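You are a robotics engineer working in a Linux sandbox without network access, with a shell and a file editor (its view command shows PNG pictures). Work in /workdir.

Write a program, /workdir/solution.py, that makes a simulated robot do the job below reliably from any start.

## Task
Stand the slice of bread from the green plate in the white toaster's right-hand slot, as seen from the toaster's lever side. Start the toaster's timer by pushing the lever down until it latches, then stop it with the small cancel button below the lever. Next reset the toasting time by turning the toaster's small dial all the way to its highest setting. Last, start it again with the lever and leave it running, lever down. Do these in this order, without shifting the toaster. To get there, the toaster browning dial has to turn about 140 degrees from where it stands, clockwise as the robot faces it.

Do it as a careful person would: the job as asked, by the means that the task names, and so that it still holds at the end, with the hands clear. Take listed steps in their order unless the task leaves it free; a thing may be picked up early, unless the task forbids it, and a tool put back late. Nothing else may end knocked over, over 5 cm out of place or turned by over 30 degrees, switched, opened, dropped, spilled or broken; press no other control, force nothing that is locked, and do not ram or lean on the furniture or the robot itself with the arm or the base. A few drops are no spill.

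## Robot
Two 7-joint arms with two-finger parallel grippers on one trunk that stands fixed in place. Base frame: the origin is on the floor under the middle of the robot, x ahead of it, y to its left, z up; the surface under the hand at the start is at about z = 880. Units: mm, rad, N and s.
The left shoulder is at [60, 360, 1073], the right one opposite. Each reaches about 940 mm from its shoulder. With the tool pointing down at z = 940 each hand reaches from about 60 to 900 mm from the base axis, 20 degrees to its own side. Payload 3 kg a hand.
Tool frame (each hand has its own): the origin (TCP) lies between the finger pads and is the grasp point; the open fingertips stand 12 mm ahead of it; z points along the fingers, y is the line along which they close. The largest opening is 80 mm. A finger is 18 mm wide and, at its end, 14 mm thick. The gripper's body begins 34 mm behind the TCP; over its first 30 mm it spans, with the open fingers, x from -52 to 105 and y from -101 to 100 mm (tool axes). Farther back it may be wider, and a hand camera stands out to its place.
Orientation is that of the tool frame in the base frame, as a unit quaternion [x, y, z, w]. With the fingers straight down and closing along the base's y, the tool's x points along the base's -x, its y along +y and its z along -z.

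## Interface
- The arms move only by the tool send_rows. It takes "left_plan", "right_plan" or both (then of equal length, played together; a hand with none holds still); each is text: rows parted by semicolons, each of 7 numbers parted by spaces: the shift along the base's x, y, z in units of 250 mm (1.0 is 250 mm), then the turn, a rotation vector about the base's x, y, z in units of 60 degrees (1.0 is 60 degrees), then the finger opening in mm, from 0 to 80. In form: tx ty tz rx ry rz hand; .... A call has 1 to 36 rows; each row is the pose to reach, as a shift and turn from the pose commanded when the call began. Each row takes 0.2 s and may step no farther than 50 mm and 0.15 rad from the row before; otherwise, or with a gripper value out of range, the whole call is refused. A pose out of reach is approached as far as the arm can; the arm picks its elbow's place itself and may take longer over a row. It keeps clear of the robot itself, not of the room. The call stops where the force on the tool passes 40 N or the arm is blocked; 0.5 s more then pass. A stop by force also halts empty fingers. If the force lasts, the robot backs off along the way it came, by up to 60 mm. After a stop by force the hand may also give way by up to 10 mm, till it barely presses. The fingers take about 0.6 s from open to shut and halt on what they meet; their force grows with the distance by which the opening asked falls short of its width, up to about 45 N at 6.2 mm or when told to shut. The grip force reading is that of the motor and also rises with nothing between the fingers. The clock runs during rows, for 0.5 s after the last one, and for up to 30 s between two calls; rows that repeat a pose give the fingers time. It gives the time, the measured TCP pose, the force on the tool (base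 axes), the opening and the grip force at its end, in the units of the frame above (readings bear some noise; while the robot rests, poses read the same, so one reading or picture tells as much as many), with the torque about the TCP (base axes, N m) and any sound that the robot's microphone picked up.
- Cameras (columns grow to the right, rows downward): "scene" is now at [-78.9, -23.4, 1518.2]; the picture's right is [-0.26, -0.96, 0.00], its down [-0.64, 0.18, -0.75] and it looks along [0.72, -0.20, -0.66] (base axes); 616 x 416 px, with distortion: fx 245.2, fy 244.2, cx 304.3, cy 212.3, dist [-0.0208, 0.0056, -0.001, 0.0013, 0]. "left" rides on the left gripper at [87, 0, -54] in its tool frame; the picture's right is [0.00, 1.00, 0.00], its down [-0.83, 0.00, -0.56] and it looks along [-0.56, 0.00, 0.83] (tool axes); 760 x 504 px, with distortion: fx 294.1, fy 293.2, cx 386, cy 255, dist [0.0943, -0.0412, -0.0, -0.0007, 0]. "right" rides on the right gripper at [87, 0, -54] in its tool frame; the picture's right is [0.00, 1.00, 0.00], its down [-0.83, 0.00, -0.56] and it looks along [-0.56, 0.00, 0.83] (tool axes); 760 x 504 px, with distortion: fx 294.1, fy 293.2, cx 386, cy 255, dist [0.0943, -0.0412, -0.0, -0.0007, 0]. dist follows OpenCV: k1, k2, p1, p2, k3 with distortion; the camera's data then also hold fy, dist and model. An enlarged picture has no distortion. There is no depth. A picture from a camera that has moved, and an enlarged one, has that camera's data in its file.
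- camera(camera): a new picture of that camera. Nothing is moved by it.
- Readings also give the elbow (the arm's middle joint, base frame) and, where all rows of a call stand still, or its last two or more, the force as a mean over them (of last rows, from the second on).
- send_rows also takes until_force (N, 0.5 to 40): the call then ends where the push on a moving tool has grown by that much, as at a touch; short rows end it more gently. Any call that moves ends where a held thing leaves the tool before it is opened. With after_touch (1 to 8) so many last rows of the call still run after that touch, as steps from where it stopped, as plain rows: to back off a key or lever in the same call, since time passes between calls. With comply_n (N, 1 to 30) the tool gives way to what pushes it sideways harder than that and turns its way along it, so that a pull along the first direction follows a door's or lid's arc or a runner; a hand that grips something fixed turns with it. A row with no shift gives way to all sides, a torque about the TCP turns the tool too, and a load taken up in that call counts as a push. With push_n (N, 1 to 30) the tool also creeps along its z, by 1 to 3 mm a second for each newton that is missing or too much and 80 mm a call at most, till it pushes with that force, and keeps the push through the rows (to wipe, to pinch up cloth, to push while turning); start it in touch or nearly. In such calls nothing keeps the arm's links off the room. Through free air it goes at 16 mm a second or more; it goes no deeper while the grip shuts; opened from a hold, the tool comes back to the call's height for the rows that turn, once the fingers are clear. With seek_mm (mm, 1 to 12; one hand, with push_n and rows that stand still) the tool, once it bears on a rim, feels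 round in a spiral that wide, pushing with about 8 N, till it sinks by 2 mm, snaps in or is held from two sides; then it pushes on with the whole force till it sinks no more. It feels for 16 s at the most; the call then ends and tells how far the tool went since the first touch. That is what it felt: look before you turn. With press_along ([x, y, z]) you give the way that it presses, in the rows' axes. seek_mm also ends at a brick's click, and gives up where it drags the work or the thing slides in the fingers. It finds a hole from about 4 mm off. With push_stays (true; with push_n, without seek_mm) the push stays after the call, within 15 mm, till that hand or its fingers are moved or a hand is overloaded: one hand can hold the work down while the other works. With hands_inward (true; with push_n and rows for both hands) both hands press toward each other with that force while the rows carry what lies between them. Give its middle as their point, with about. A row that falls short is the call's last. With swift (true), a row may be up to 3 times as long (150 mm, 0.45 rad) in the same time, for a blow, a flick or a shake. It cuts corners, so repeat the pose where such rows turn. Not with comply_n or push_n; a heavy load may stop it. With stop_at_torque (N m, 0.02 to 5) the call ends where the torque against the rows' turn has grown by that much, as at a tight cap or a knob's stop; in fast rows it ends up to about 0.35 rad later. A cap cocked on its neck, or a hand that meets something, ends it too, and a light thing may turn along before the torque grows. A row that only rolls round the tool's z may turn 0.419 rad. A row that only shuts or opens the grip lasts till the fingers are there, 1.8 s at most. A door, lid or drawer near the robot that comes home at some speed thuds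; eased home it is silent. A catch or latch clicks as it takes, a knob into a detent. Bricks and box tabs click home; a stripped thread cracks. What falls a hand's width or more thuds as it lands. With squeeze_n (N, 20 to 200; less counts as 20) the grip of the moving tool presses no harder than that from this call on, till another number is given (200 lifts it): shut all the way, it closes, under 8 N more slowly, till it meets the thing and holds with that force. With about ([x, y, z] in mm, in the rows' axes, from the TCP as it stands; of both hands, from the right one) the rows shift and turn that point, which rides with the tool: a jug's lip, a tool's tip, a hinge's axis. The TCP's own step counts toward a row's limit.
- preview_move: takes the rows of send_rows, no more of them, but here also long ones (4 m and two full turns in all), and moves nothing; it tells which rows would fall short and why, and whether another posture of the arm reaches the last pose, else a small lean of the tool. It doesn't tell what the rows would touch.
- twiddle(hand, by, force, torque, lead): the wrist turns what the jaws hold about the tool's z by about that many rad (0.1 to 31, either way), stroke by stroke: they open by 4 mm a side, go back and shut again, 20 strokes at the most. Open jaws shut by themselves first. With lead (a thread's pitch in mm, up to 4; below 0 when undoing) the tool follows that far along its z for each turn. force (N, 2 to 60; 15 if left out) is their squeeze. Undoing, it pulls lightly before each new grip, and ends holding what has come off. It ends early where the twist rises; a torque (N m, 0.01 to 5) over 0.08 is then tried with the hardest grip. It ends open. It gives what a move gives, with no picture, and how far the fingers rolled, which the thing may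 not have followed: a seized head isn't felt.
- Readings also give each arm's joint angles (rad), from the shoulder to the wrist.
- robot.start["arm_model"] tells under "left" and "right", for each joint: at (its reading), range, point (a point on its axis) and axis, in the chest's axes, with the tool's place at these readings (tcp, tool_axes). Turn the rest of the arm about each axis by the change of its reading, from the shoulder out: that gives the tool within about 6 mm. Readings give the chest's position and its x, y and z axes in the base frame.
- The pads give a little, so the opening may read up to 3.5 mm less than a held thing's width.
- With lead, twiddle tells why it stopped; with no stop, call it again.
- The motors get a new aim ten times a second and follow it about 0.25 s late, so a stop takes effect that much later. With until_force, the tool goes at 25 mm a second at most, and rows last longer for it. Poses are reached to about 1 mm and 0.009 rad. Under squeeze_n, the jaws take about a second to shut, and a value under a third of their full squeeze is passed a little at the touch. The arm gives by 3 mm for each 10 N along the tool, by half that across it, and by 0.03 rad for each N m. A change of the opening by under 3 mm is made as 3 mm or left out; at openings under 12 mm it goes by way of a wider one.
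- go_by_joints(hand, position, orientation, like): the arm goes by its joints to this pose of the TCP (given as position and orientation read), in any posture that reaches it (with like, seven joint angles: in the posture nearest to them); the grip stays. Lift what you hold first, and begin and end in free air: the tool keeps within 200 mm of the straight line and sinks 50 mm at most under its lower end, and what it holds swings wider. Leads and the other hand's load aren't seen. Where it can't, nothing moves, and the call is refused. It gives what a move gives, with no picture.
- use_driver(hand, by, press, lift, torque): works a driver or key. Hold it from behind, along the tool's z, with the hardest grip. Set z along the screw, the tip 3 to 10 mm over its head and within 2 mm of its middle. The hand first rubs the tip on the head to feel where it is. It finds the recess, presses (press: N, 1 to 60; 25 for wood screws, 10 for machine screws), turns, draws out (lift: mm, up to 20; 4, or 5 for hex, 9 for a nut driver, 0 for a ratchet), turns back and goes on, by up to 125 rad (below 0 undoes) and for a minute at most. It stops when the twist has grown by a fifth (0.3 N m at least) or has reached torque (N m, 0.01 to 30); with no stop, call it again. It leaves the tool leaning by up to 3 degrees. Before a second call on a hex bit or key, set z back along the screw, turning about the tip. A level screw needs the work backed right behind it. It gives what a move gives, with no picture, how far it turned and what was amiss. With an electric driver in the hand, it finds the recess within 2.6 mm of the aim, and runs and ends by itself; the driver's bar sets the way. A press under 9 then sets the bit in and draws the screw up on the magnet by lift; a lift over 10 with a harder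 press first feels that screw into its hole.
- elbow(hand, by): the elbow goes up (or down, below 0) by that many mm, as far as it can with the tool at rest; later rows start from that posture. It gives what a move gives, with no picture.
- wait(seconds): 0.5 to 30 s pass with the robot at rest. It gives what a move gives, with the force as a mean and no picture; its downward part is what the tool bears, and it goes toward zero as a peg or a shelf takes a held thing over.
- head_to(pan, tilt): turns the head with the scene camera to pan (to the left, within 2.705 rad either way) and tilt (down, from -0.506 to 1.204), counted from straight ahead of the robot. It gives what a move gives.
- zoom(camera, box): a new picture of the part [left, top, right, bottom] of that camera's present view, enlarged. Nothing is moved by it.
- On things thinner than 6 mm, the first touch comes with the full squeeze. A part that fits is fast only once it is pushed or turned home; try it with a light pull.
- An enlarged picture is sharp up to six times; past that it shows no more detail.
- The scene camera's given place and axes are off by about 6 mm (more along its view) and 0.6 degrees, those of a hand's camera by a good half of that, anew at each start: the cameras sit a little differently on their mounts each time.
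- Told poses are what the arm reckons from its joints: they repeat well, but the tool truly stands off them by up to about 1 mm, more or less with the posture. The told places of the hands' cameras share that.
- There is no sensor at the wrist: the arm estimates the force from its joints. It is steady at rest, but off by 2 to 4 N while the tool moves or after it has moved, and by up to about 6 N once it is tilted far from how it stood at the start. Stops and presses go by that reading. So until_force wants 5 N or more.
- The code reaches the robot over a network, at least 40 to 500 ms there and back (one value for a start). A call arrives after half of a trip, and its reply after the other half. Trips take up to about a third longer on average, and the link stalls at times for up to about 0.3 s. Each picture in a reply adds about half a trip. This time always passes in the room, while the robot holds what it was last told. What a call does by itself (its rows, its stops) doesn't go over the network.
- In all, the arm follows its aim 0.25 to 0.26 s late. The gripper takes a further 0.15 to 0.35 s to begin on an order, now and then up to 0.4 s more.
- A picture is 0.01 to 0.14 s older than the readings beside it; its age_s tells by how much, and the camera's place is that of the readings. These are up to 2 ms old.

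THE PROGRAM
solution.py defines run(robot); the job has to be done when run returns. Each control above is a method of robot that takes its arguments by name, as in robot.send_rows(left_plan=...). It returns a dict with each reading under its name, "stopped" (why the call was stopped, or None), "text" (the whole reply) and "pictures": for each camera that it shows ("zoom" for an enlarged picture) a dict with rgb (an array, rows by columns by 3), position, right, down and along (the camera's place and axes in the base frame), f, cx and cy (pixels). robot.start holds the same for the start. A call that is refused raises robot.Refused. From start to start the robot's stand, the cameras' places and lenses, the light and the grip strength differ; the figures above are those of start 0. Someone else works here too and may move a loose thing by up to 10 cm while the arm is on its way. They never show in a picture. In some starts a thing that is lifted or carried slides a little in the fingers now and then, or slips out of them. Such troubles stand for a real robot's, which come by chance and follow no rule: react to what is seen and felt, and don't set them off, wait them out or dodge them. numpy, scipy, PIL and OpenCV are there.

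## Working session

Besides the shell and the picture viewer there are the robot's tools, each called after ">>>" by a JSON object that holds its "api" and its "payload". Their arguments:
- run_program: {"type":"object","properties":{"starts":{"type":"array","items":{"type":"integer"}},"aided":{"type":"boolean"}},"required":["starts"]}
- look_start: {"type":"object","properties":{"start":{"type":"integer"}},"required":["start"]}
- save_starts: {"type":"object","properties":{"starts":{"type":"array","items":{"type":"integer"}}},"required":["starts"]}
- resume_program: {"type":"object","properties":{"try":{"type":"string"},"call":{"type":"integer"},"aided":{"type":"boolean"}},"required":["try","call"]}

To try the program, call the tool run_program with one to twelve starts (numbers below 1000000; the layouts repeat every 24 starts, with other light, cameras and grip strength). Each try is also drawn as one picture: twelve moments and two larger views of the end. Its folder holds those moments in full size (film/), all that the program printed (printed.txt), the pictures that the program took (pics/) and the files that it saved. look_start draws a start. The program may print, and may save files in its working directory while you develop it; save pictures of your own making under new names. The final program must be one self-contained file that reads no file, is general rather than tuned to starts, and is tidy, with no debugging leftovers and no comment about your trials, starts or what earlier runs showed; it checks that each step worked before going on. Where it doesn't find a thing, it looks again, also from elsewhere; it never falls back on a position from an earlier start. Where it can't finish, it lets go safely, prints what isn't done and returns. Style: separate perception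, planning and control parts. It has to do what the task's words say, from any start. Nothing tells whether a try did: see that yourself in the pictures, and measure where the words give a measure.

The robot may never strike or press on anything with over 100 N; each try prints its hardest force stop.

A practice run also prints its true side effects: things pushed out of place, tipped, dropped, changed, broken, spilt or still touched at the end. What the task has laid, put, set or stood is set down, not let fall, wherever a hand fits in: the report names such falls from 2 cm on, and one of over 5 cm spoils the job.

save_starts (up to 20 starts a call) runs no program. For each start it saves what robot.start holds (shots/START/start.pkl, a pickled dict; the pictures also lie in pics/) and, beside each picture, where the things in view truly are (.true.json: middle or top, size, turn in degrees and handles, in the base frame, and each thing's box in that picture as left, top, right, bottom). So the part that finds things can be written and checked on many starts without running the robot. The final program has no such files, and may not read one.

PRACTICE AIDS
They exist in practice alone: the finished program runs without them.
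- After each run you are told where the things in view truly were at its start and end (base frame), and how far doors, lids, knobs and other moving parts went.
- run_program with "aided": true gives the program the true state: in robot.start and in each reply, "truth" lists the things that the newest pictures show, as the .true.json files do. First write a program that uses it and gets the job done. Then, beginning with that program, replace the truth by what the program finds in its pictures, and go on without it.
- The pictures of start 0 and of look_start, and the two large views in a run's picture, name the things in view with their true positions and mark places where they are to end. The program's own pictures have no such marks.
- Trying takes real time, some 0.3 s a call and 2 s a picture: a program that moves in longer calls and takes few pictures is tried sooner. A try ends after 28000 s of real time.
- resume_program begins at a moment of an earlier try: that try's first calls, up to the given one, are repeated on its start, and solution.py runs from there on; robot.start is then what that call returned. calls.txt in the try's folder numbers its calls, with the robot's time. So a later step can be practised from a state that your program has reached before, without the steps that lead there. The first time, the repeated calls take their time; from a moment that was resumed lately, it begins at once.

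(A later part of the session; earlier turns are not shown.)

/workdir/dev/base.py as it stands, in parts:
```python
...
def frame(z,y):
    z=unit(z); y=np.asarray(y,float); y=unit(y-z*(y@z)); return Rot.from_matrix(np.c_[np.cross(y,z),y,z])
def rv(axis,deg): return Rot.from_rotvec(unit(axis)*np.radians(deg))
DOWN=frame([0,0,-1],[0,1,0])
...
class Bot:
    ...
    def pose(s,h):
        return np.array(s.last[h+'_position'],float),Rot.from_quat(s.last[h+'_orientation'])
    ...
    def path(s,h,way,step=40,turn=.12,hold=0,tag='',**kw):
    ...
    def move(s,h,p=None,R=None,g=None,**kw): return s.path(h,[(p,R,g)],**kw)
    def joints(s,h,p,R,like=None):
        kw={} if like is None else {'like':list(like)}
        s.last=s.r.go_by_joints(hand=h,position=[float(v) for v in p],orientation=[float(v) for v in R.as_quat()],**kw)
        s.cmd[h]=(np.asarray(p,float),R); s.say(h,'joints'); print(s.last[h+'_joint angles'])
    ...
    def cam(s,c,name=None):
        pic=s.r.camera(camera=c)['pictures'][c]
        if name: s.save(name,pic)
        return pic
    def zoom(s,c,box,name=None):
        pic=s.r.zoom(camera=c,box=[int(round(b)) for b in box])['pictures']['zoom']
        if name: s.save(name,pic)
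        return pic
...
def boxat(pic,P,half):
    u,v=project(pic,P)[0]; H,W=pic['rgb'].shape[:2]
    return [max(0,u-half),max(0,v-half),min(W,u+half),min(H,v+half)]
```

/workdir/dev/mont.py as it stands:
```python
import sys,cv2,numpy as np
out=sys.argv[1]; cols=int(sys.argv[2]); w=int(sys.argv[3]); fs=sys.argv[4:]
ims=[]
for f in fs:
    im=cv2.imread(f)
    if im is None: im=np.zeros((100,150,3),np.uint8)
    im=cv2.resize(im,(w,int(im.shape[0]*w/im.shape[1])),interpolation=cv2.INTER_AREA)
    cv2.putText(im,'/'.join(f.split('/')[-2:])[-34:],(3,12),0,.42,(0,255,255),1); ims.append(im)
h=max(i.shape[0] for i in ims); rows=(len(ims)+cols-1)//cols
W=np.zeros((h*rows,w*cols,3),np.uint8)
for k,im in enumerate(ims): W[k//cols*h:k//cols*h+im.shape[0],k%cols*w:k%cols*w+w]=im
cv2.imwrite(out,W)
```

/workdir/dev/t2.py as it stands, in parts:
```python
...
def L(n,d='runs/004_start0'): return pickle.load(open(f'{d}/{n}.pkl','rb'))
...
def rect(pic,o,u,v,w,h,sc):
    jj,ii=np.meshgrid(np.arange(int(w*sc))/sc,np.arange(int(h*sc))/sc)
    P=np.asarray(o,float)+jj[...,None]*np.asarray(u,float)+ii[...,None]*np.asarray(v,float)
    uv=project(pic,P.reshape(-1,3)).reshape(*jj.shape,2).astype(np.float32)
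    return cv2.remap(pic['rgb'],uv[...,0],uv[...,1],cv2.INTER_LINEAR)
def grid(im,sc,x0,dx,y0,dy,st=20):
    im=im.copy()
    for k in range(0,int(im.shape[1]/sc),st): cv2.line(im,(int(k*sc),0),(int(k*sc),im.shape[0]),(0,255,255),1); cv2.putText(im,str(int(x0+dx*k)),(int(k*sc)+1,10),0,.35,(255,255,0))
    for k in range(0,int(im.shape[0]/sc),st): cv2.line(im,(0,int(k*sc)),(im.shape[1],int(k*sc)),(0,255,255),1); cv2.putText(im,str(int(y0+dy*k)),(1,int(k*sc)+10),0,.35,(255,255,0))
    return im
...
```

View /workdir/v/a.png

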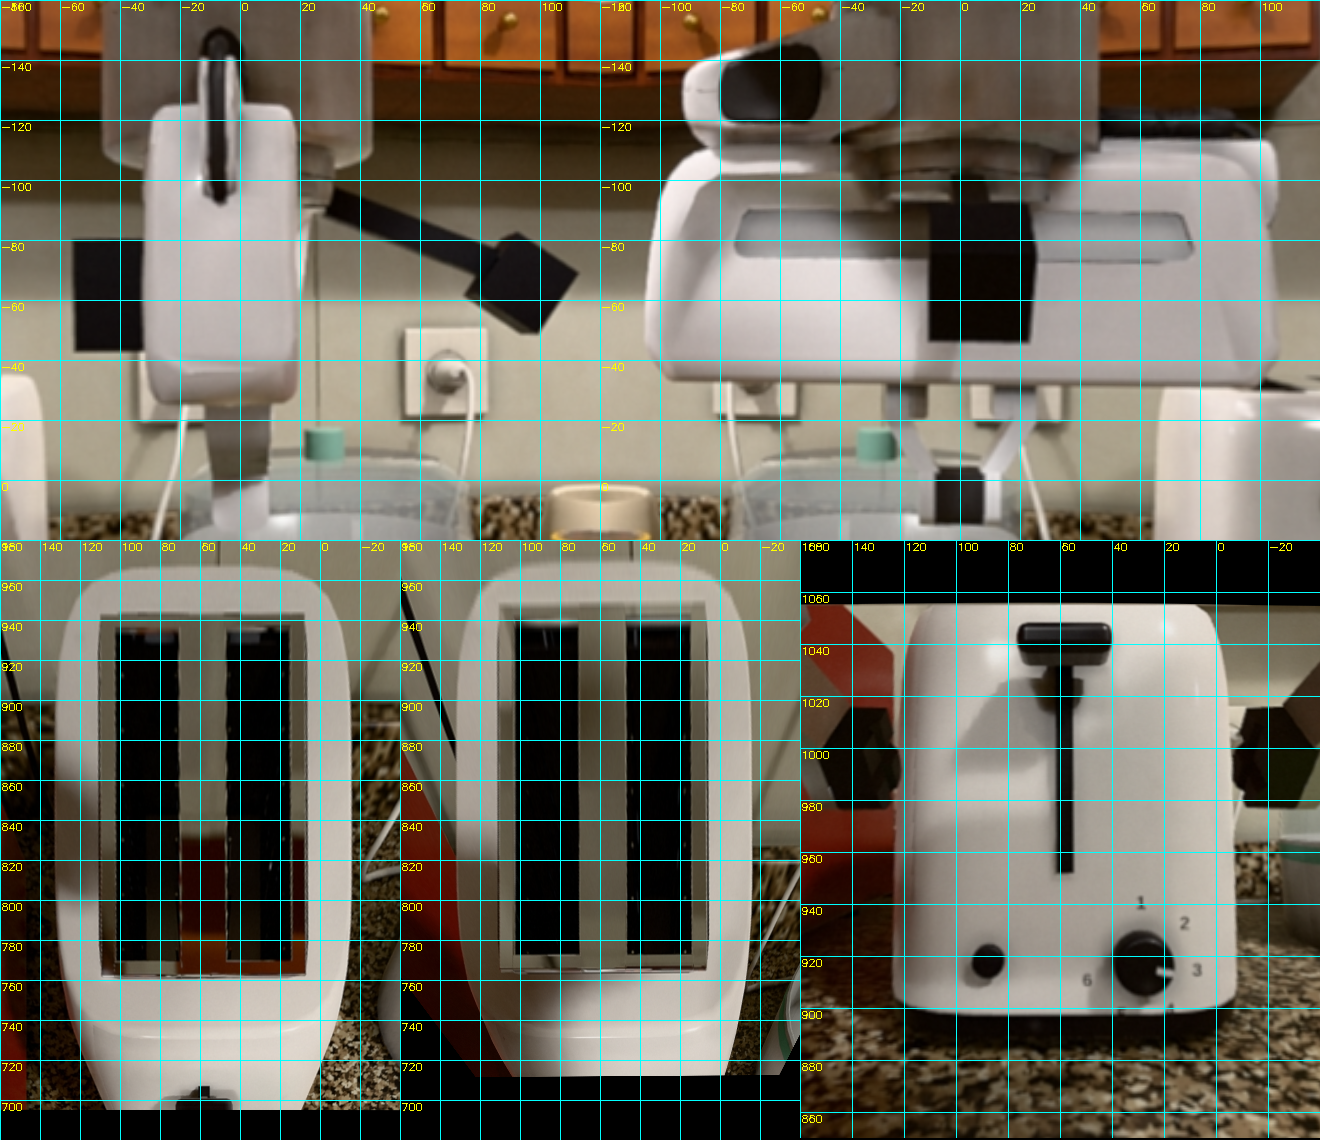

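```bash
cd /workdir; cat > dev/t3.py <<'EOF'
from t2 import *
a=grid(rect(L('plate1')['pic'],[700,20,904],-Y,-X,260,290,2),2,20,-1,700,-1)
s=pickle.load(open('shots/0/start.pkl','rb'))['pictures']['right']
b=grid(rect(s,[700,20,880],-Y,-X,260,290,2),2,20,-1,700,-1)
c=grid(rect(L('z_side1')['pic'],[565,20,930],-Y,-Z,260,100,4),4,20,-1,930,-1,10)
d=grid(rect(L('z_front2')['pic'],[670,42,1080],X,-Z,70,200,4),4,670,1,1080,-1,10)
W=np.zeros((980,1320,3),np.uint8); W[:580,:520]=a; W[:580,520:1040]=b; W[580:,:1040]=c; W[:800,1040:]=d
cv2.imwrite('v/a.png',W[...,::-1])
print(L('z_side1')['pic']['position'],L('z_front2')['pic']['position'])
EOF
PYTHONPATH=dev python3 dev/t3.py
```

```text
Traceback (most recent call last):
  File "/workdir/dev/t3.py", line 1, in <module>
    from t2 import *
  File "/workdir/dev/t2.py", line 2, in <module>
    from base import *
  File "/workdir/dev/base.py", line 1, in <module>
    import numpy as np, cv2, pickle, math
ModuleNotFoundError: No module named 'cv2'
```

View /workdir/v/a.png

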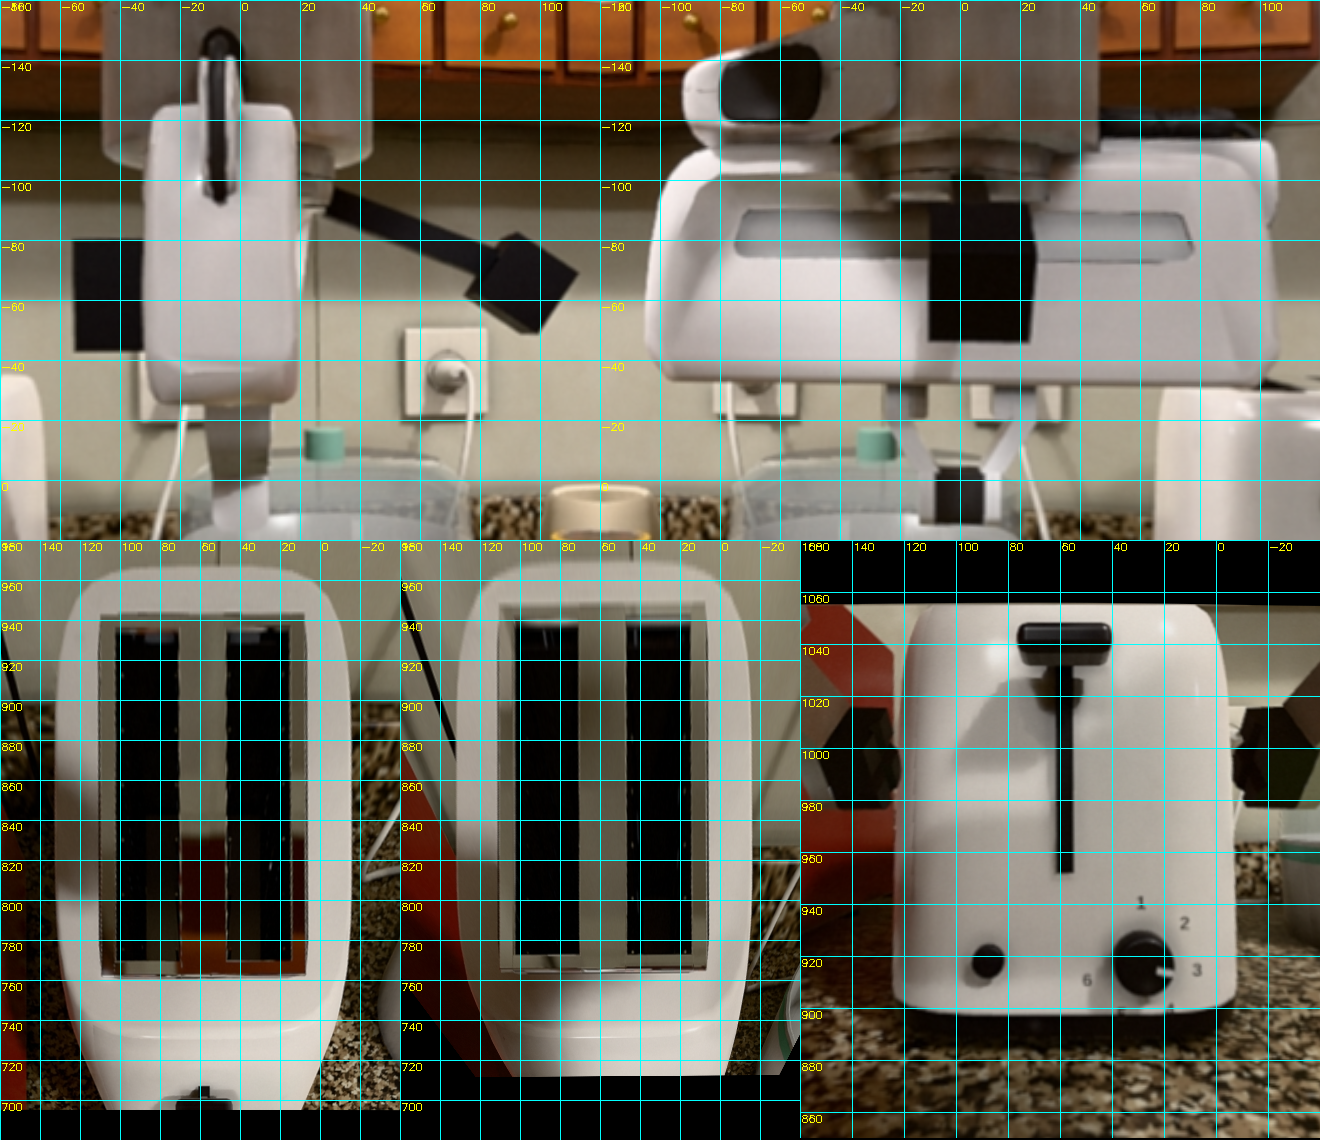

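```bash
cd /workdir; python3 dev/t3.py
```

```text
[280.4 -69.5 909.8] [ 543.9 -115.9 1081.1]
```

View /workdir/v/a.png

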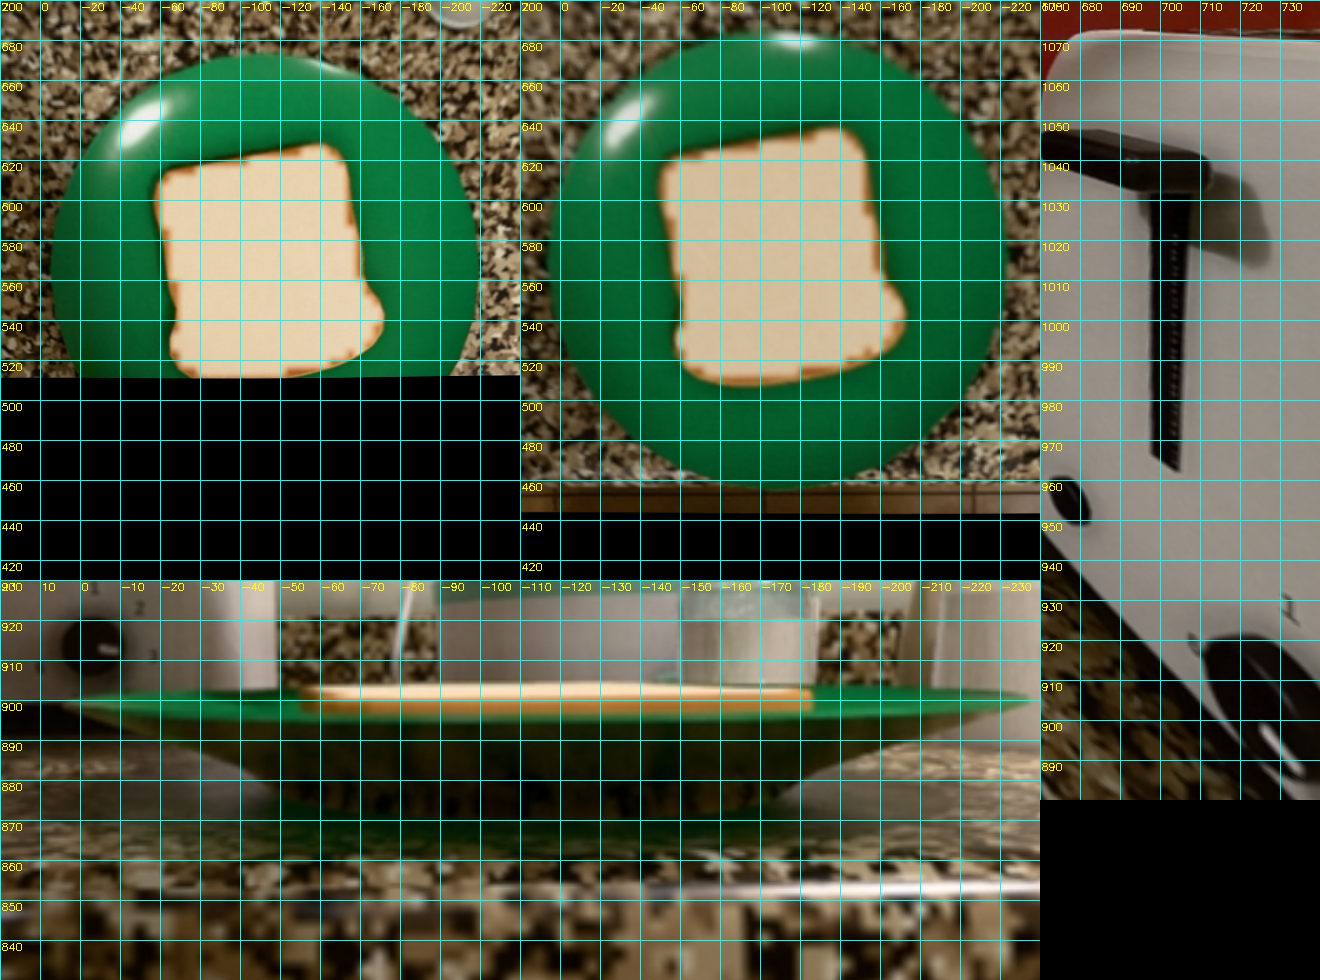

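```bash
cd /workdir; cat > dev/e3.py <<'EOF'
def truth(b,name,cam='right'):
    r=b.r.camera(camera=cam); T=r['truth']; T=T['things'] if isinstance(T,dict) else T
    t=[t for t in T if t['name']==name]
    print('TRUTH',name,[{k:v for k,v in x.items() if k in('centre','corners','top_z','now','yaw','tilt')} for x in t],[(x['centre'],x['yaw']) for x in T if 'plate' in x['name']])
    return t[0] if t else None
def run(robot):
    b=Bot(robot)
    t=[t for t in robot.start['truth'] if t['name']=='slice of bread'][0]; c=np.array(t['centre'])
    b.move('right',c+[60,0,200],DOWN,g=24)
    t=truth(b,'slice of bread'); c=np.array(t['centre'])
    b.move('left',[400,150,1150],DOWN)
    R=frame(rv(Z,-18).apply([1,0,0]),[0,0,1])
    b.joints('left',[c[0]-200,c[1]+30,1050],R,like=[1.1,.5,.1,2.35,-2.2,1.6,1.3])
    b.move('left',[c[0]-230,c[1],925],R,g=40)
    a=rv(Z,10).apply(X); Rp=rv(Z,10)*DOWN
    s=c+a*71; s[2]=899+12
    b.move('right',s+[0,0,30],Rp)
    truth(b,'slice of bread')
    b.move('right',s,Rp,step=5,until_force=5)
    p=b.cam('left','s0')
    e=s-a*15; e[2]=895+12
    b.move('right',e,Rp,step=4,until_force=8)
    for k in range(3):
        e=e-a*25
        b.move('right',e,Rp,step=4,until_force=8)
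        truth(b,'slice of bread')
        p=b.cam('left'); b.zoom('left',boxat(p,c+[-60,0,0],150),f'z{k}')
    b.path('right',[(e+a*5,Rp),(e+a*5+[0,0,170],Rp)])
    truth(b,'slice of bread')
    b.cam('right','after')
    p=b.cam('left'); b.zoom('left',boxat(p,c+[-60,0,0],150),f'z3')
EOF
cat dev/base.py dev/e3.py > solution.py
```

```text
(no output)
```

>>> {"api": "run_program", "payload": {"starts": [0], "aided": true}}

```text
start 0: the program ran to its end; ended at 25 s after 27 calls; force stops 0; side effects: none; picture: runs/005_start0/film.png
truly, at the start (base frame, mm): slice of bread middle [566.0, -109.0, 898.0]; toaster lever middle [821.0, 60.0, 1006.0], slid to -0.0 (shut 0.0, open 76.0); toaster cancel button middle [715.0, 90.0, 918.0], slid to -0.0 (shut 0.0, open 2.0); toaster browning dial middle [712.0, 30.0, 918.0], turned to 100.0 degrees (shut 0.0, open 250.0); little oven temperature dial middle [683.0, 269.0, 1072.0], turned to -0.0 degrees (shut 0.0, open 270.0); little oven timer dial middle [683.0, 269.0, 974.0], turned to 0.0 degrees (shut 0.0, open 270.0); milk feeding bottle middle [680.0, -300.0, 939.0], turned -90.0 degrees; painted plate middle [565.0, -110.0, 892.0], turned 90.0 degrees; yoghurt milk glass middle [725.0, -219.0, 911.0], turned 90.0 degrees; lamb cube middle [570.0, -388.0, 902.0], turned 110.0 degrees; little oven door middle [697.0, 489.0, 1023.0], turned to -0.0 degrees (shut 0.0, open 88.0); yoghurt maker cover middle [890.0, -210.0, 994.0], turned -90.0 degrees; lamb cube middle [530.0, -410.0, 902.0], turned 130.0 degrees; yoghurt maker button middle [791.0, -210.0, 896.0], slid to -0.0 (shut 0.0, open 3.0); painted plate middle [555.0, -410.0, 892.0], turned 90.0 degrees; lamb cube middle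 [570.0, -432.0, 902.0], turned 90.0 degrees
truly, at the end (base frame, mm): slice of bread middle [486.0, -124.0, 906.0]; toaster lever middle [821.0, 60.0, 1006.0], slid to -0.0 (shut 0.0, open 76.0); toaster cancel button middle [715.0, 90.0, 918.0], slid to -0.0 (shut 0.0, open 2.0); toaster browning dial middle [712.0, 30.0, 918.0], turned to 100.0 degrees (shut 0.0, open 250.0); painted plate middle [565.0, -110.0, 892.0], turned 90.0 degrees; yoghurt milk glass middle [725.0, -219.0, 911.0], turned 90.0 degrees; milk feeding bottle middle [680.0, -300.0, 939.0], turned -90.0 degrees; yoghurt maker button middle [791.0, -210.0, 896.0], slid to -0.0 (shut 0.0, open 3.0); lamb cube middle [570.0, -388.0, 902.0], turned 110.0 degrees; lamb cube middle [530.0, -410.0, 902.0], turned 130.0 degrees; painted plate middle [555.0, -410.0, 892.0], turned 90.0 degrees; yoghurt maker cover middle [890.0, -210.0, 994.0], turned -90.0 degrees; toaster middle [852.0, 60.0, 975.0], turned -90.0 degrees; lamb cube middle [570.0, -432.0, 902.0], turned 90.0 degrees; yoghurt maker middle [890.0, -210.0, 918.0], turned -90.0 degrees; little oven temperature dial middle [683.0, 269.0, 1072.0], turned to -0.0 degrees (shut 0.0, open 270.0)
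truly, parts that move: toaster lever slides from 0 (shut) to 76 (open) mm: -0 at the start, -0 to -0 on the way, -0 at the end; toaster cancel button slides from 0 (shut) to 2 (open) mm: -0 at the start, -0 to -0 on the way, -0 at the end; toaster browning dial turns from 0 (shut) to 250 (open) degrees: 100 at the start, 100 to 100 on the way, 100 at the end; little oven temperature dial turns from 0 (shut) to 270 (open) degrees: -0 at the start, -0 to -0 on the way, -0 at the end; little oven timer dial turns from 0 (shut) to 270 (open) degrees: 0 at the start, 0 to 0 on the way, 0 at the end; little oven door turns from 0 (shut) to 88 (open) degrees: -0 at the start, -0 to -0 on the way, -0 at the end; yoghurt maker button slides from 0 (shut) to 3 (open) mm: -0 at the start, -0 to -0 on the way, -0 at the end
365.8  -79.3 1049.5] cmd [ 366.  -79. 1050.] rerr 0.1 F [-2.0, 1.3, -3.9] T [-0.35, -0.14, 0.12] w 80.0 0.0 stop None []
[1.023, -0.049, 0.197, 2.574, -2.138, 1.199, 1.068]
 left t 8.8 p [ 335.6 -109.4  924.6] cmd [ 336. -109.  925.] rerr 0.2 F [-0.6, 1.0, -2.0] T [-0.39, 0.17, -0.07] w 40.0 0.0 stop None []
 right t 10.2 p [635.3 -96.4 941. ] cmd [635.9 -96.7 941. ] rerr 0.3 F [-0.1, -0.9, 0.2] T [0.08, 0.01, 0.11] w 23.9 0.1 stop None []
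TRUTH slice of bread [{'centre': [566.0, -109.0, 898.0], 'corners': [[512.0, -68.0, 901.0], [526.0, -165.0, 898.0], [626.0, -143.0, 902.0], [608.0, -55.0, 894.0]], 'top_z': 904.0}] [([565.0, -110.0, 892.0], 90.0), ([555.0, -410.0, 892.0], 90.0)]
 right t 12.2 p [636.  -96.4 911. ] cmd [635.9 -96.7 911. ] rerr 0.2 F [0.0, -0.6, -0.5] T [-0.14, 0.07, 0.15] w 23.9 0.2 stop None []
 right t 13.9 p [621.7 -99.3 907.3] cmd [621.1 -99.3 907. ] rerr 0.2 F [1.6, 0.5, -0.2] T [0.06, 0.25, 0.24] w 23.9 0.0 stop None []
 right t 16.0 p [ 596.2 -103.7  907.1] cmd [ 596.5 -103.6  907. ] rerr 0.2 F [1.2, 0.4, 0.0] T [0.14, 0.21, 0.12] w 23.9 0.0 stop None []
TRUTH slice of bread [{'centre': [533.0, -115.0, 899.0], 'corners': [[481.0, -73.0, 904.0], [500.0, -174.0, 902.0], [593.0, -148.0, 902.0], [576.0, -61.0, 894.0]], 'top_z': 913.0}] [([565.0, -110.0, 892.0], 90.0), ([555.0, -410.0, 892.0], 90.0)]
 right t 18.6 p [ 572.1 -108.   906.7] cmd [ 571.9 -108.   907. ] rerr 0.2 F [0.3, -0.3, -1.5] T [-0.01, 0.08, 0.2] w 23.9 0.1 stop None []
TRUTH slice of bread [{'centre': [510.0, -119.0, 902.0], 'corners': [[455.0, -82.0, 910.0], [478.0, -178.0, 911.0], [569.0, -152.0, 902.0], [551.0, -65.0, 894.0]], 'top_z': 921.0}] [([565.0, -110.0, 892.0], 90.0), ([555.0, -410.0, 892.0], 90.0)]
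 right t 21.3 p [ 547.4 -112.5  906.8] cmd [ 547.3 -112.3  907. ] rerr 0.2 F [1.8, 0.4, -1.5] T [0.06, 0.31, 0.03] w 23.9 0.1 stop None []
TRUTH slice of bread [{'centre': [485.0, -124.0, 906.0], 'corners': [[433.0, -82.0, 912.0], [447.0, -179.0, 916.0], [545.0, -157.0, 901.0], [527.0, -70.0, 901.0]], 'top_z': 922.0}] [([565.0, -110.0, 892.0], 90.0), ([555.0, -410.0, 892.0], 90.0)]
 right t 23.8 p [ 551.7 -112.1 1077.4] cmd [ 552.2 -111.4 1077. ] rerr 0.2 F [-0.4, 0.5, -2.2] T [-0.13, 0.06, 0.05] w 23.9 0.0 stop None []
TRUTH slice of bread [{'centre': [486.0, -124.0, 906.0], 'corners': [[433.0, -82.0, 910.0], [447.0, -179.0, 913.0], [545.0, -157.0, 902.0], [527.0, -70.0, 901.0]], 'top_z': 919.0}] [([565.0, -110.0, 892.0], 90.0), ([555.0, -410.0, 892.0], 90.0)]
```

```bash
cd /workdir; d=runs/005_start0; python3 dev/mont.py v/a.png 2 600 $d/z1.png $d/z2.png $d/z3.png $d/after.png
```

```text
(no output)
```

View /workdir/v/a.png

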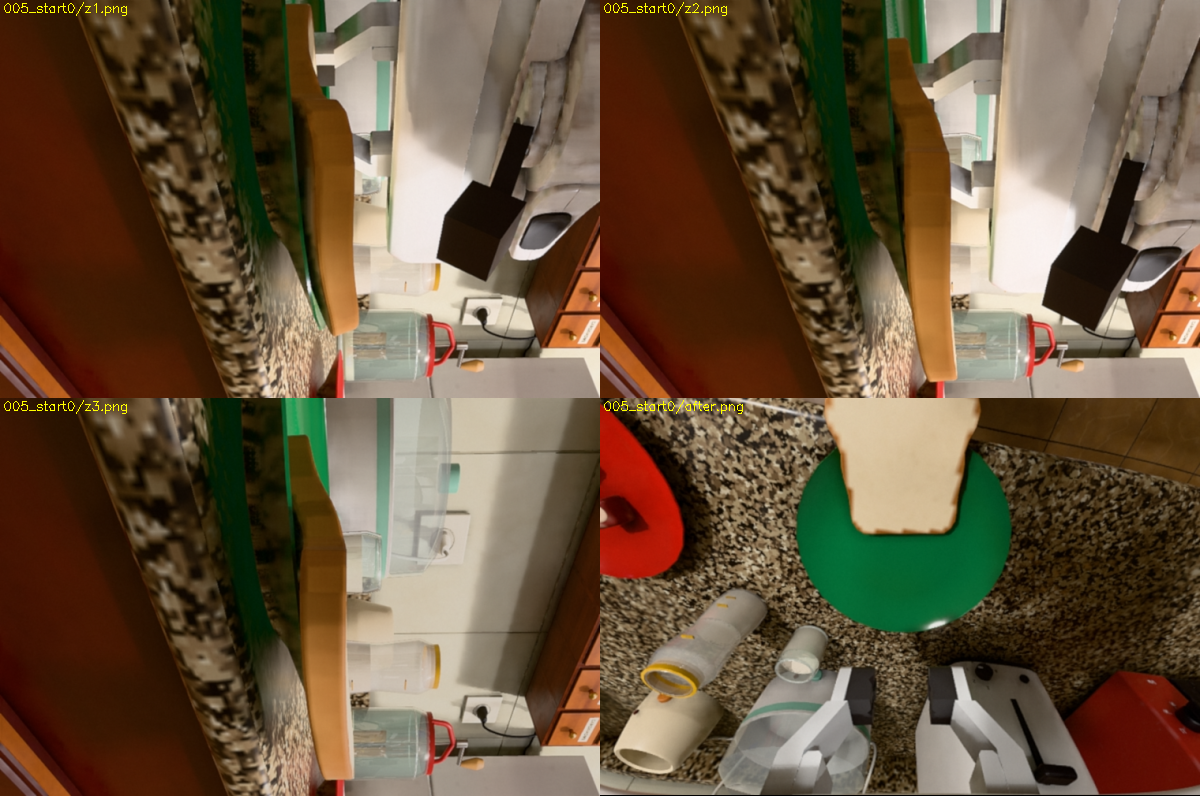

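```bash
cd /workdir; cat > dev/tr.py <<'EOF'
def truth(b,name='slice of bread',cam='right'):
    r=b.r.camera(camera=cam); T=r['truth']
    t=[t for t in T if t['name']==name]
    print('TRUTH',name,[{k:v for k,v in x.items() if k in('centre','corners','top_z','now','yaw','tilt')} for x in t],[(x['centre'],x['yaw']) for x in T if 'plate' in x['name']][:1])
    return t[0] if t else None
EOF
cat > dev/e4.py <<'EOF'
def run(robot):
    b=Bot(robot)
    b.move('right',[520,-200,1130],DOWN,g=80)
    t=truth(b); c=np.array(t['centre'])
    B=rv(Z,10)*rv(Y,8); a=B.apply(X); n=B.apply(Z)
    R=frame(rv(n,-28).apply(a),n); z=R.apply(Z)
    g=c-a*50; g[2]=912
    b.move('left',g-z*40,R,g=40)
    b.move('left',g,R,step=8,until_force=6)
    p=b.cam('left'); b.zoom('left',boxat(p,g,200),'g0')
    for w in (16,12,9):
        b.move('left',g=w,hold=4)
    p=b.cam('left'); b.zoom('left',boxat(p,g,200),'g1')
    truth(b,cam='left')
    b.move('left',g+[0,0,30],step=6)
    p=b.cam('left','g2')
    truth(b,cam='left')
    b.move('left',g+[0,0,100],step=10)
    p=b.cam('left','g3')
    truth(b,cam='left')
    b.move('left',g+[30,100,200],rv(Y,-30)*DOWN,step=20,turn=.08)
    truth(b,cam='left')
    p=b.cam('left','g4')
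    p=b.cam('scene'); b.zoom('scene',boxat(p,b.pose('left')[0],60),'g5')
EOF
cat dev/base.py dev/tr.py dev/e4.py > solution.py
```

```text
(no output)
```

>>> {"api": "resume_program", "payload": {"try": "005_start0", "call": 27, "aided": true}}

```text
start 0: the program ran to its end; ended at 47 s after 23 calls; force stops 0; side effects: bread slice is still touched; picture: runs/006_start0/film.png
truly, at the start (base frame, mm): slice of bread middle [566.0, -109.0, 898.0]; toaster lever middle [821.0, 60.0, 1006.0], slid to -0.0 (shut 0.0, open 76.0); toaster cancel button middle [715.0, 90.0, 918.0], slid to -0.0 (shut 0.0, open 2.0); toaster browning dial middle [712.0, 30.0, 918.0], turned to 100.0 degrees (shut 0.0, open 250.0); little oven temperature dial middle [683.0, 269.0, 1072.0], turned to -0.0 degrees (shut 0.0, open 270.0); little oven timer dial middle [683.0, 269.0, 974.0], turned to 0.0 degrees (shut 0.0, open 270.0); milk feeding bottle middle [680.0, -300.0, 939.0], turned -90.0 degrees; painted plate middle [565.0, -110.0, 892.0], turned 90.0 degrees; yoghurt milk glass middle [725.0, -219.0, 911.0], turned 90.0 degrees; lamb cube middle [570.0, -388.0, 902.0], turned 110.0 degrees; little oven door middle [697.0, 489.0, 1023.0], turned to -0.0 degrees (shut 0.0, open 88.0); yoghurt maker cover middle [890.0, -210.0, 994.0], turned -90.0 degrees; lamb cube middle [530.0, -410.0, 902.0], turned 130.0 degrees; yoghurt maker button middle [791.0, -210.0, 896.0], slid to -0.0 (shut 0.0, open 3.0); painted plate middle [555.0, -410.0, 892.0], turned 90.0 degrees; lamb cube middle [570.0, -432.0, 902.0], turned 90.0 degrees
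truly, at the end (base frame, mm): slice of bread middle [468.0, -34.0, 1059.0]; toaster lever middle [821.0, 60.0, 1006.0], slid to -0.0 (shut 0.0, open 76.0); toaster cancel button middle [715.0, 90.0, 918.0], slid to -0.0 (shut 0.0, open 2.0); toaster browning dial middle [712.0, 30.0, 918.0], turned to 100.0 degrees (shut 0.0, open 250.0); painted plate middle [565.0, -110.0, 892.0], turned 90.0 degrees; milk feeding bottle middle [680.0, -300.0, 939.0], turned -90.0 degrees; lamb cube middle [570.0, -388.0, 902.0], turned 110.0 degrees; yoghurt milk glass middle [725.0, -219.0, 911.0], turned 90.0 degrees; lamb cube middle [530.0, -410.0, 902.0], turned 130.0 degrees; painted plate middle [555.0, -410.0, 892.0], turned 90.0 degrees; lamb cube middle [570.0, -432.0, 902.0], turned 90.0 degrees; yoghurt maker button middle [791.0, -210.0, 896.0], slid to -0.0 (shut 0.0, open 3.0); little oven temperature dial middle [683.0, 269.0, 1072.0], turned to -0.0 degrees (shut 0.0, open 270.0); yoghurt maker cover middle [890.0, -210.0, 994.0], turned -90.0 degrees; little oven timer dial middle [683.0, 269.0, 974.0], turned to 0.0 degrees (shut 0.0, open 270.0); toaster middle [852.0, 60.0, 975.0], turned -90.0 degrees
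truly, parts that move: toaster lever slides from 0 (shut) to 76 (open) mm: -0 at the start, -0 to -0 on the way, -0 at the end; toaster cancel button slides from 0 (shut) to 2 (open) mm: -0 at the start, -0 to -0 on the way, -0 at the end; toaster browning dial turns from 0 (shut) to 250 (open) degrees: 100 at the start, 100 to 100 on the way, 100 at the end; little oven temperature dial turns from 0 (shut) to 270 (open) degrees: -0 at the start, -0 to -0 on the way, -0 at the end; little oven timer dial turns from 0 (shut) to 270 (open) degrees: 0 at the start, 0 to 0 on the way, 0 at the end; little oven door turns from 0 (shut) to 88 (open) degrees: -0 at the start, -0 to -0 on the way, -0 at the end; yoghurt maker button slides from 0 (shut) to 3 (open) mm: -0 at the start, -0 to -0 on the way, -0 at the end
 right t 25.9 p [ 520.5 -199.8 1129.7] cmd [ 520. -200. 1130.] rerr 0.5 F [-0.1, 1.0, -0.2] T [-0.06, -0.06, -0.04] w 80.0 0.1 stop None []
TRUTH slice of bread [{'centre': [486.0, -124.0, 906.0], 'corners': [[433.0, -82.0, 910.0], [447.0, -179.0, 913.0], [545.0, -157.0, 902.0], [527.0, -70.0, 901.0]], 'top_z': 919.0}] [([565.0, -110.0, 892.0], 90.0)]
 left t 27.2 p [ 399.5 -120.1  916.7] cmd [ 399.5 -120.2  916.9] rerr 0.2 F [-1.6, -0.2, -2.6] T [-0.35, 0.18, 0.06] w 40.0 0.1 stop None []
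 left t 29.4 p [ 437.9 -131.9  912.2] cmd [ 437.2 -132.6  912. ] rerr 0.2 F [-1.7, 0.6, -2.7] T [-0.59, 0.12, 0.15] w 40.0 0.0 stop None []
 left t 31.9 p [ 437.4 -133.1  912.2] cmd [ 437.2 -132.6  912. ] rerr 0.2 F [-1.1, 1.1, -2.5] T [-0.59, 0.18, 0.1] w 16.1 0.2 stop None []
 left t 34.0 p [ 437.4 -133.1  912.2] cmd [ 437.2 -132.6  912. ] rerr 0.2 F [-1.1, 1.1, -2.4] T [-0.6, 0.17, 0.1] w 10.2 0.9 stop None []
 left t 35.8 p [ 437.4 -133.1  912.2] cmd [ 437.2 -132.6  912. ] rerr 0.2 F [-1.1, 1.1, -2.4] T [-0.59, 0.18, 0.12] w 9.3 0.0 stop None []
TRUTH slice of bread [{'centre': [486.0, -124.0, 906.0], 'corners': [[433.0, -82.0, 910.0], [447.0, -179.0, 913.0], [545.0, -157.0, 902.0], [527.0, -70.0, 901.0]], 'top_z': 919.0}] [([565.0, -110.0, 892.0], 90.0)]
 left t 38.0 p [ 437.1 -132.6  941.5] cmd [ 437.2 -132.6  942. ] rerr 0.2 F [-1.0, -0.8, -3.6] T [-0.35, -0.2, 0.24] w 9.3 1.0 stop None []
TRUTH slice of bread [{'centre': [481.0, -124.0, 917.0], 'corners': [[429.0, -84.0, 929.0], [449.0, -182.0, 930.0], [538.0, -159.0, 901.0], [522.0, -73.0, 902.0]], 'top_z': 948.0}] [([565.0, -110.0, 892.0], 90.0)]
 left t 40.5 p [ 437.6 -132.5 1011.5] cmd [ 437.2 -132.6 1012. ] rerr 0.2 F [-1.6, 0.1, -4.5] T [-0.54, -0.05, 0.0] w 9.3 0.6 stop None []
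TRUTH slice of bread [{'centre': [463.0, -128.0, 970.0], 'corners': [[426.0, -84.0, 1001.0], [447.0, -183.0, 1003.0], [493.0, -170.0, 929.0], [475.0, -80.0, 926.0]], 'top_z': 1019.0}] [([565.0, -110.0, 892.0], 90.0)]
 left t 46.5 p [ 467.3  -32.2 1112.4] cmd [ 467.2  -32.6 1112. ] rerr 0.3 F [-1.6, -1.6, -3.3] T [0.08, -0.26, 0.12] w 9.3 0.8 stop None []
TRUTH slice of bread [{'centre': [468.0, -35.0, 1059.0], 'corners': [[413.0, -30.0, 1096.0], [414.0, -41.0, 1096.0], [522.0, -38.0, 1090.0], [522.0, -27.0, 1097.0]], 'top_z': 1121.0}] [([565.0, -110.0, 892.0], 90.0)]
```

```bash
cd /workdir; d=runs/006_start0; python3 dev/mont.py v/a.png 3 500 $d/g0.png $d/g1.png $d/g2.png $d/g3.png $d/g4.png $d/g5.png
```

```text
(no output)
```

View /workdir/v/a.png

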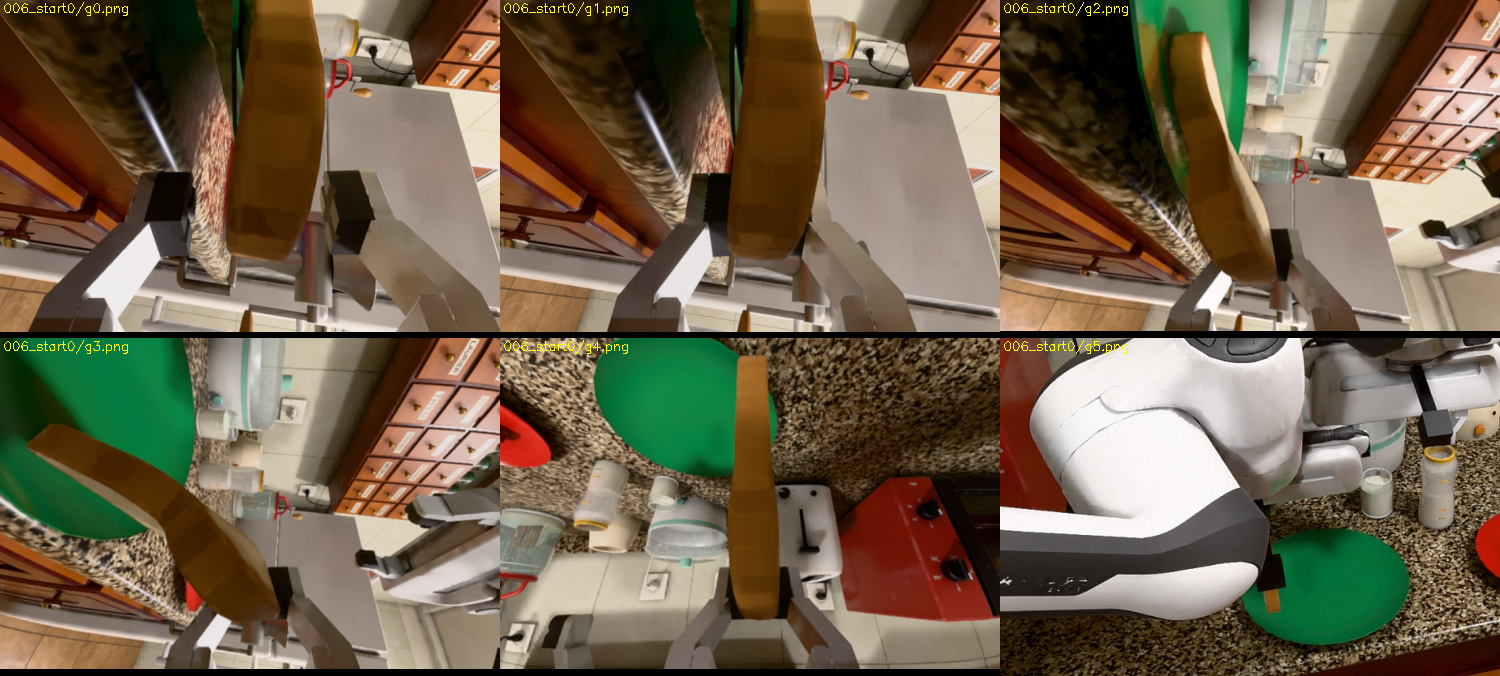

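```bash
cd /workdir; tail -2 runs/006_start0/calls.txt; cat > dev/e5.py <<'EOF'
def run(robot):
    b=Bot(robot); b.grip['left']=9
    b.move('left',g=6,hold=4)
    truth(b,cam='left')
    R=rv(Y,-30)*DOWN
    b.move('right',[640,-220,1170],rv(Z,60)*rv(Y,-30)*DOWN)
    b.path('left',[([560,32,1200],R),([840,32,1200],R)],step=25)
    truth(b,cam='left')
    for z in (1160,1110,1100,1095,1090):
        b.move('left',[840,32,z],R,step=8,until_force=6)
        truth(b,cam='left')
    p=b.cam('right'); b.zoom('right',boxat(p,[840,32,1090],100),'i0')
    p=b.cam('left','i1')
    b.move('left',g=30,hold=3)
    truth(b,cam='left')
    b.move('left',[800,32,1160],R)
    truth(b,cam='left')
    p=b.cam('right'); b.zoom('right',boxat(p,[840,32,1090],100),'i2')
    R=rv(Y,-45)*DOWN
    b.move('right',[600,-120,1080],rv(Z,60)*rv(Y,-30)*DOWN)
    b.path('left',[([680,60,1130],R,0),([697,60,1075],R)])
    p=b.cam('right'); b.zoom('right',boxat(p,[700,60,1030],140),'l0')
    for z in (1060,1045,1025,1005,995,990,986,982):
        b.move('left',[697,60,z],R,step=5,until_force=25)
        t=truth(b,'toaster lever',cam='left')
    p=b.cam('right'); b.zoom('right',boxat(p,[700,60,980],140),'l1')
    b.move('left',[690,60,1010],R,step=10)
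    truth(b,'toaster lever',cam='left')
    b.move('left',[640,60,1010],R,step=20)
    p=b.cam('left','l2')
EOF
cat dev/base.py dev/tr.py dev/e5.py > solution.py
```

```text
49 47.1 s camera
50 47.3 s zoom
```

>>> {"api": "resume_program", "payload": {"try": "006_start0", "call": 50, "aided": true}}

```text
start 0: the program ran to its end; ended at 89 s after 50 calls; force stops 0; side effects: none; picture: runs/007_start0/film.png
truly, at the start (base frame, mm): slice of bread middle [566.0, -109.0, 898.0]; toaster lever middle [821.0, 60.0, 1006.0], slid to -0.0 (shut 0.0, open 76.0); toaster cancel button middle [715.0, 90.0, 918.0], slid to -0.0 (shut 0.0, open 2.0); toaster browning dial middle [712.0, 30.0, 918.0], turned to 100.0 degrees (shut 0.0, open 250.0); little oven temperature dial middle [683.0, 269.0, 1072.0], turned to -0.0 degrees (shut 0.0, open 270.0); little oven timer dial middle [683.0, 269.0, 974.0], turned to 0.0 degrees (shut 0.0, open 270.0); milk feeding bottle middle [680.0, -300.0, 939.0], turned -90.0 degrees; painted plate middle [565.0, -110.0, 892.0], turned 90.0 degrees; yoghurt milk glass middle [725.0, -219.0, 911.0], turned 90.0 degrees; lamb cube middle [570.0, -388.0, 902.0], turned 110.0 degrees; little oven door middle [697.0, 489.0, 1023.0], turned to -0.0 degrees (shut 0.0, open 88.0); yoghurt maker cover middle [890.0, -210.0, 994.0], turned -90.0 degrees; lamb cube middle [530.0, -410.0, 902.0], turned 130.0 degrees; yoghurt maker button middle [791.0, -210.0, 896.0], slid to -0.0 (shut 0.0, open 3.0); painted plate middle [555.0, -410.0, 892.0], turned 90.0 degrees; lamb cube middle [570.0, -432.0, 902.0], turned 90.0 degrees
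truly, at the end (base frame, mm): toaster lever middle [821.0, 60.0, 931.0], slid to 75.4 (shut 0.0, open 76.0); toaster cancel button middle [715.0, 90.0, 918.0], slid to -0.0 (shut 0.0, open 2.0); toaster browning dial middle [712.0, 30.0, 918.0], turned to 100.0 degrees (shut 0.0, open 250.0); painted plate middle [565.0, -110.0, 892.0], turned 90.0 degrees; little oven timer dial middle [683.0, 269.0, 974.0], turned to 0.0 degrees (shut 0.0, open 270.0); toaster middle [852.0, 60.0, 975.0], turned -90.0 degrees; little oven temperature dial middle [683.0, 269.0, 1072.0], turned to -0.0 degrees (shut 0.0, open 270.0); yoghurt milk glass middle [725.0, -219.0, 911.0], turned 90.0 degrees; milk feeding bottle middle [680.0, -300.0, 939.0], turned -90.0 degrees; yoghurt maker button middle [791.0, -210.0, 896.0], slid to -0.0 (shut 0.0, open 3.0); yoghurt maker cover middle [890.0, -210.0, 994.0], turned -90.0 degrees; lamb cube middle [570.0, -388.0, 902.0], turned 110.0 degrees; lamb cube middle [530.0, -410.0, 902.0], turned 130.0 degrees; painted plate middle [555.0, -410.0, 892.0], turned 90.0 degrees; yoghurt maker middle [890.0, -210.0, 918.0], turned -90.0 degrees; lamb cube middle [570.0, -432.0, 902.0], turned 90.0 degrees
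truly, parts that move: toaster lever slides from 0 (shut) to 76 (open) mm: -0 at the start, -0 to 75.6 on the way, 75.4 at the end; toaster cancel button slides from 0 (shut) to 2 (open) mm: -0 at the start, -0 to -0 on the way, -0 at the end; toaster browning dial turns from 0 (shut) to 250 (open) degrees: 100 at the start, 100 to 100 on the way, 100 at the end; little oven temperature dial turns from 0 (shut) to 270 (open) degrees: -0 at the start, -0 to -0 on the way, -0 at the end; little oven timer dial turns from 0 (shut) to 270 (open) degrees: 0 at the start, 0 to 0 on the way, 0 at the end; little oven door turns from 0 (shut) to 88 (open) degrees: -0 at the start, -0 to -0 on the way, -0 at the end; yoghurt maker button slides from 0 (shut) to 3 (open) mm: -0 at the start, -0 to -0 on the way, -0 at the end; thyme drawer slides from 0 (shut) to 105 (open) mm: -0 at the start, -0 to -0 on the way, -0 at the end
 cmd [ 600. -120. 1080.] rerr 0.6 F [-0.6, -0.3, 0.2] T [0.06, -0.04, 0.14] w 80.0 0.1 stop None []
 left t 74.0 p [ 696.6   60.5 1075.4] cmd [ 697.   60. 1075.] rerr 0.1 F [-1.1, -0.8, -1.3] T [-0.07, -0.17, 0.16] w 0.0 34.8 stop None []
 left t 75.6 p [ 696.7   60.  1060.6] cmd [ 697.   60. 1060.] rerr 0.1 F [-1.8, -1.3, -1.3] T [-0.15, -0.01, 0.22] w 0.0 34.8 stop None []
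TRUTH toaster lever [{'centre': [821.0, 60.0, 1006.0], 'now': -0.0}] [([565.0, -110.0, 892.0], 90.0)]
 left t 77.1 p [ 696.8   60.1 1045.5] cmd [ 697.   60. 1045.] rerr 0.1 F [-1.7, 0.2, 0.0] T [-0.14, 0.03, 0.26] w 0.0 34.6 stop None []
TRUTH toaster lever [{'centre': [821.0, 60.0, 993.0], 'now': 12.9}] [([565.0, -110.0, 892.0], 90.0)]
 left t 78.7 p [ 696.5   59.6 1026. ] cmd [ 697.   60. 1025.] rerr 0.3 F [-1.3, -0.9, -0.2] T [-0.18, -0.1, 0.23] w 0.0 35.0 stop None []
TRUTH toaster lever [{'centre': [821.0, 60.0, 974.0], 'now': 32.6}] [([565.0, -110.0, 892.0], 90.0)]
 left t 80.4 p [ 696.6   59.4 1006.1] cmd [ 697.   60. 1005.] rerr 0.1 F [-1.1, 0.3, 1.4] T [-0.15, 0.04, 0.18] w 0.0 34.8 stop None []
TRUTH toaster lever [{'centre': [821.0, 60.0, 954.0], 'now': 52.5}] [([565.0, -110.0, 892.0], 90.0)]
 left t 81.7 p [696.2  59.8 995.8] cmd [697.  60. 995.] rerr 0.1 F [-1.5, -0.4, -1.3] T [-0.2, -0.03, 0.17] w 0.0 34.8 stop None []
TRUTH toaster lever [{'centre': [821.0, 60.0, 931.0], 'now': 75.5}] [([565.0, -110.0, 892.0], 90.0)]
 left t 82.8 p [696.7  60.2 989.9] cmd [697.  60. 990.] rerr 0.1 F [-1.4, -1.3, -1.0] T [-0.11, 0.07, 0.3] w 0.0 34.9 stop None []
TRUTH toaster lever [{'centre': [821.0, 60.0, 931.0], 'now': 75.4}] [([565.0, -110.0, 892.0], 90.0)]
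 left t 83.8 p [696.4  60.2 986.1] cmd [697.  60. 986.] rerr 0.1 F [-1.0, -1.2, -0.2] T [-0.15, 0.16, 0.23] w 0.0 34.6 stop None []
TRUTH toaster lever [{'centre': [821.0, 60.0, 931.0], 'now': 75.4}] [([565.0, -110.0, 892.0], 90.0)]
 left t 84.9 p [696.3  60.2 983. ] cmd [697.  60. 982.] rerr 0.1 F [-1.9, -0.9, -0.7] T [-0.02, -0.05, 0.23] w 0.0 35.0 stop None []
TRUTH toaster lever [{'centre': [821.0, 60.0, 931.0], 'now': 75.6}] [([565.0, -110.0, 892.0], 90.0)]
 left t 86.9 p [ 690.    59.8 1010.3] cmd [ 690.   60. 1010.] rerr 0.3 F [-0.9, -0.6, -2.3] T [-0.14, -0.03, 0.14] w 0.0 34.5 stop None []
TRUTH toaster lever [{'centre': [821.0, 60.0, 931.0], 'now': 75.4}] [([565.0, -110.0, 892.0], 90.0)]
 left t 88.4 p [ 639.8   60.  1010.8] cmd [ 640.   60. 1010.] rerr 0.1 F [1.6, 0.0, -2.0] T [-0.15, 0.2, 0.31] w 0.0 35.5 stop None []
```

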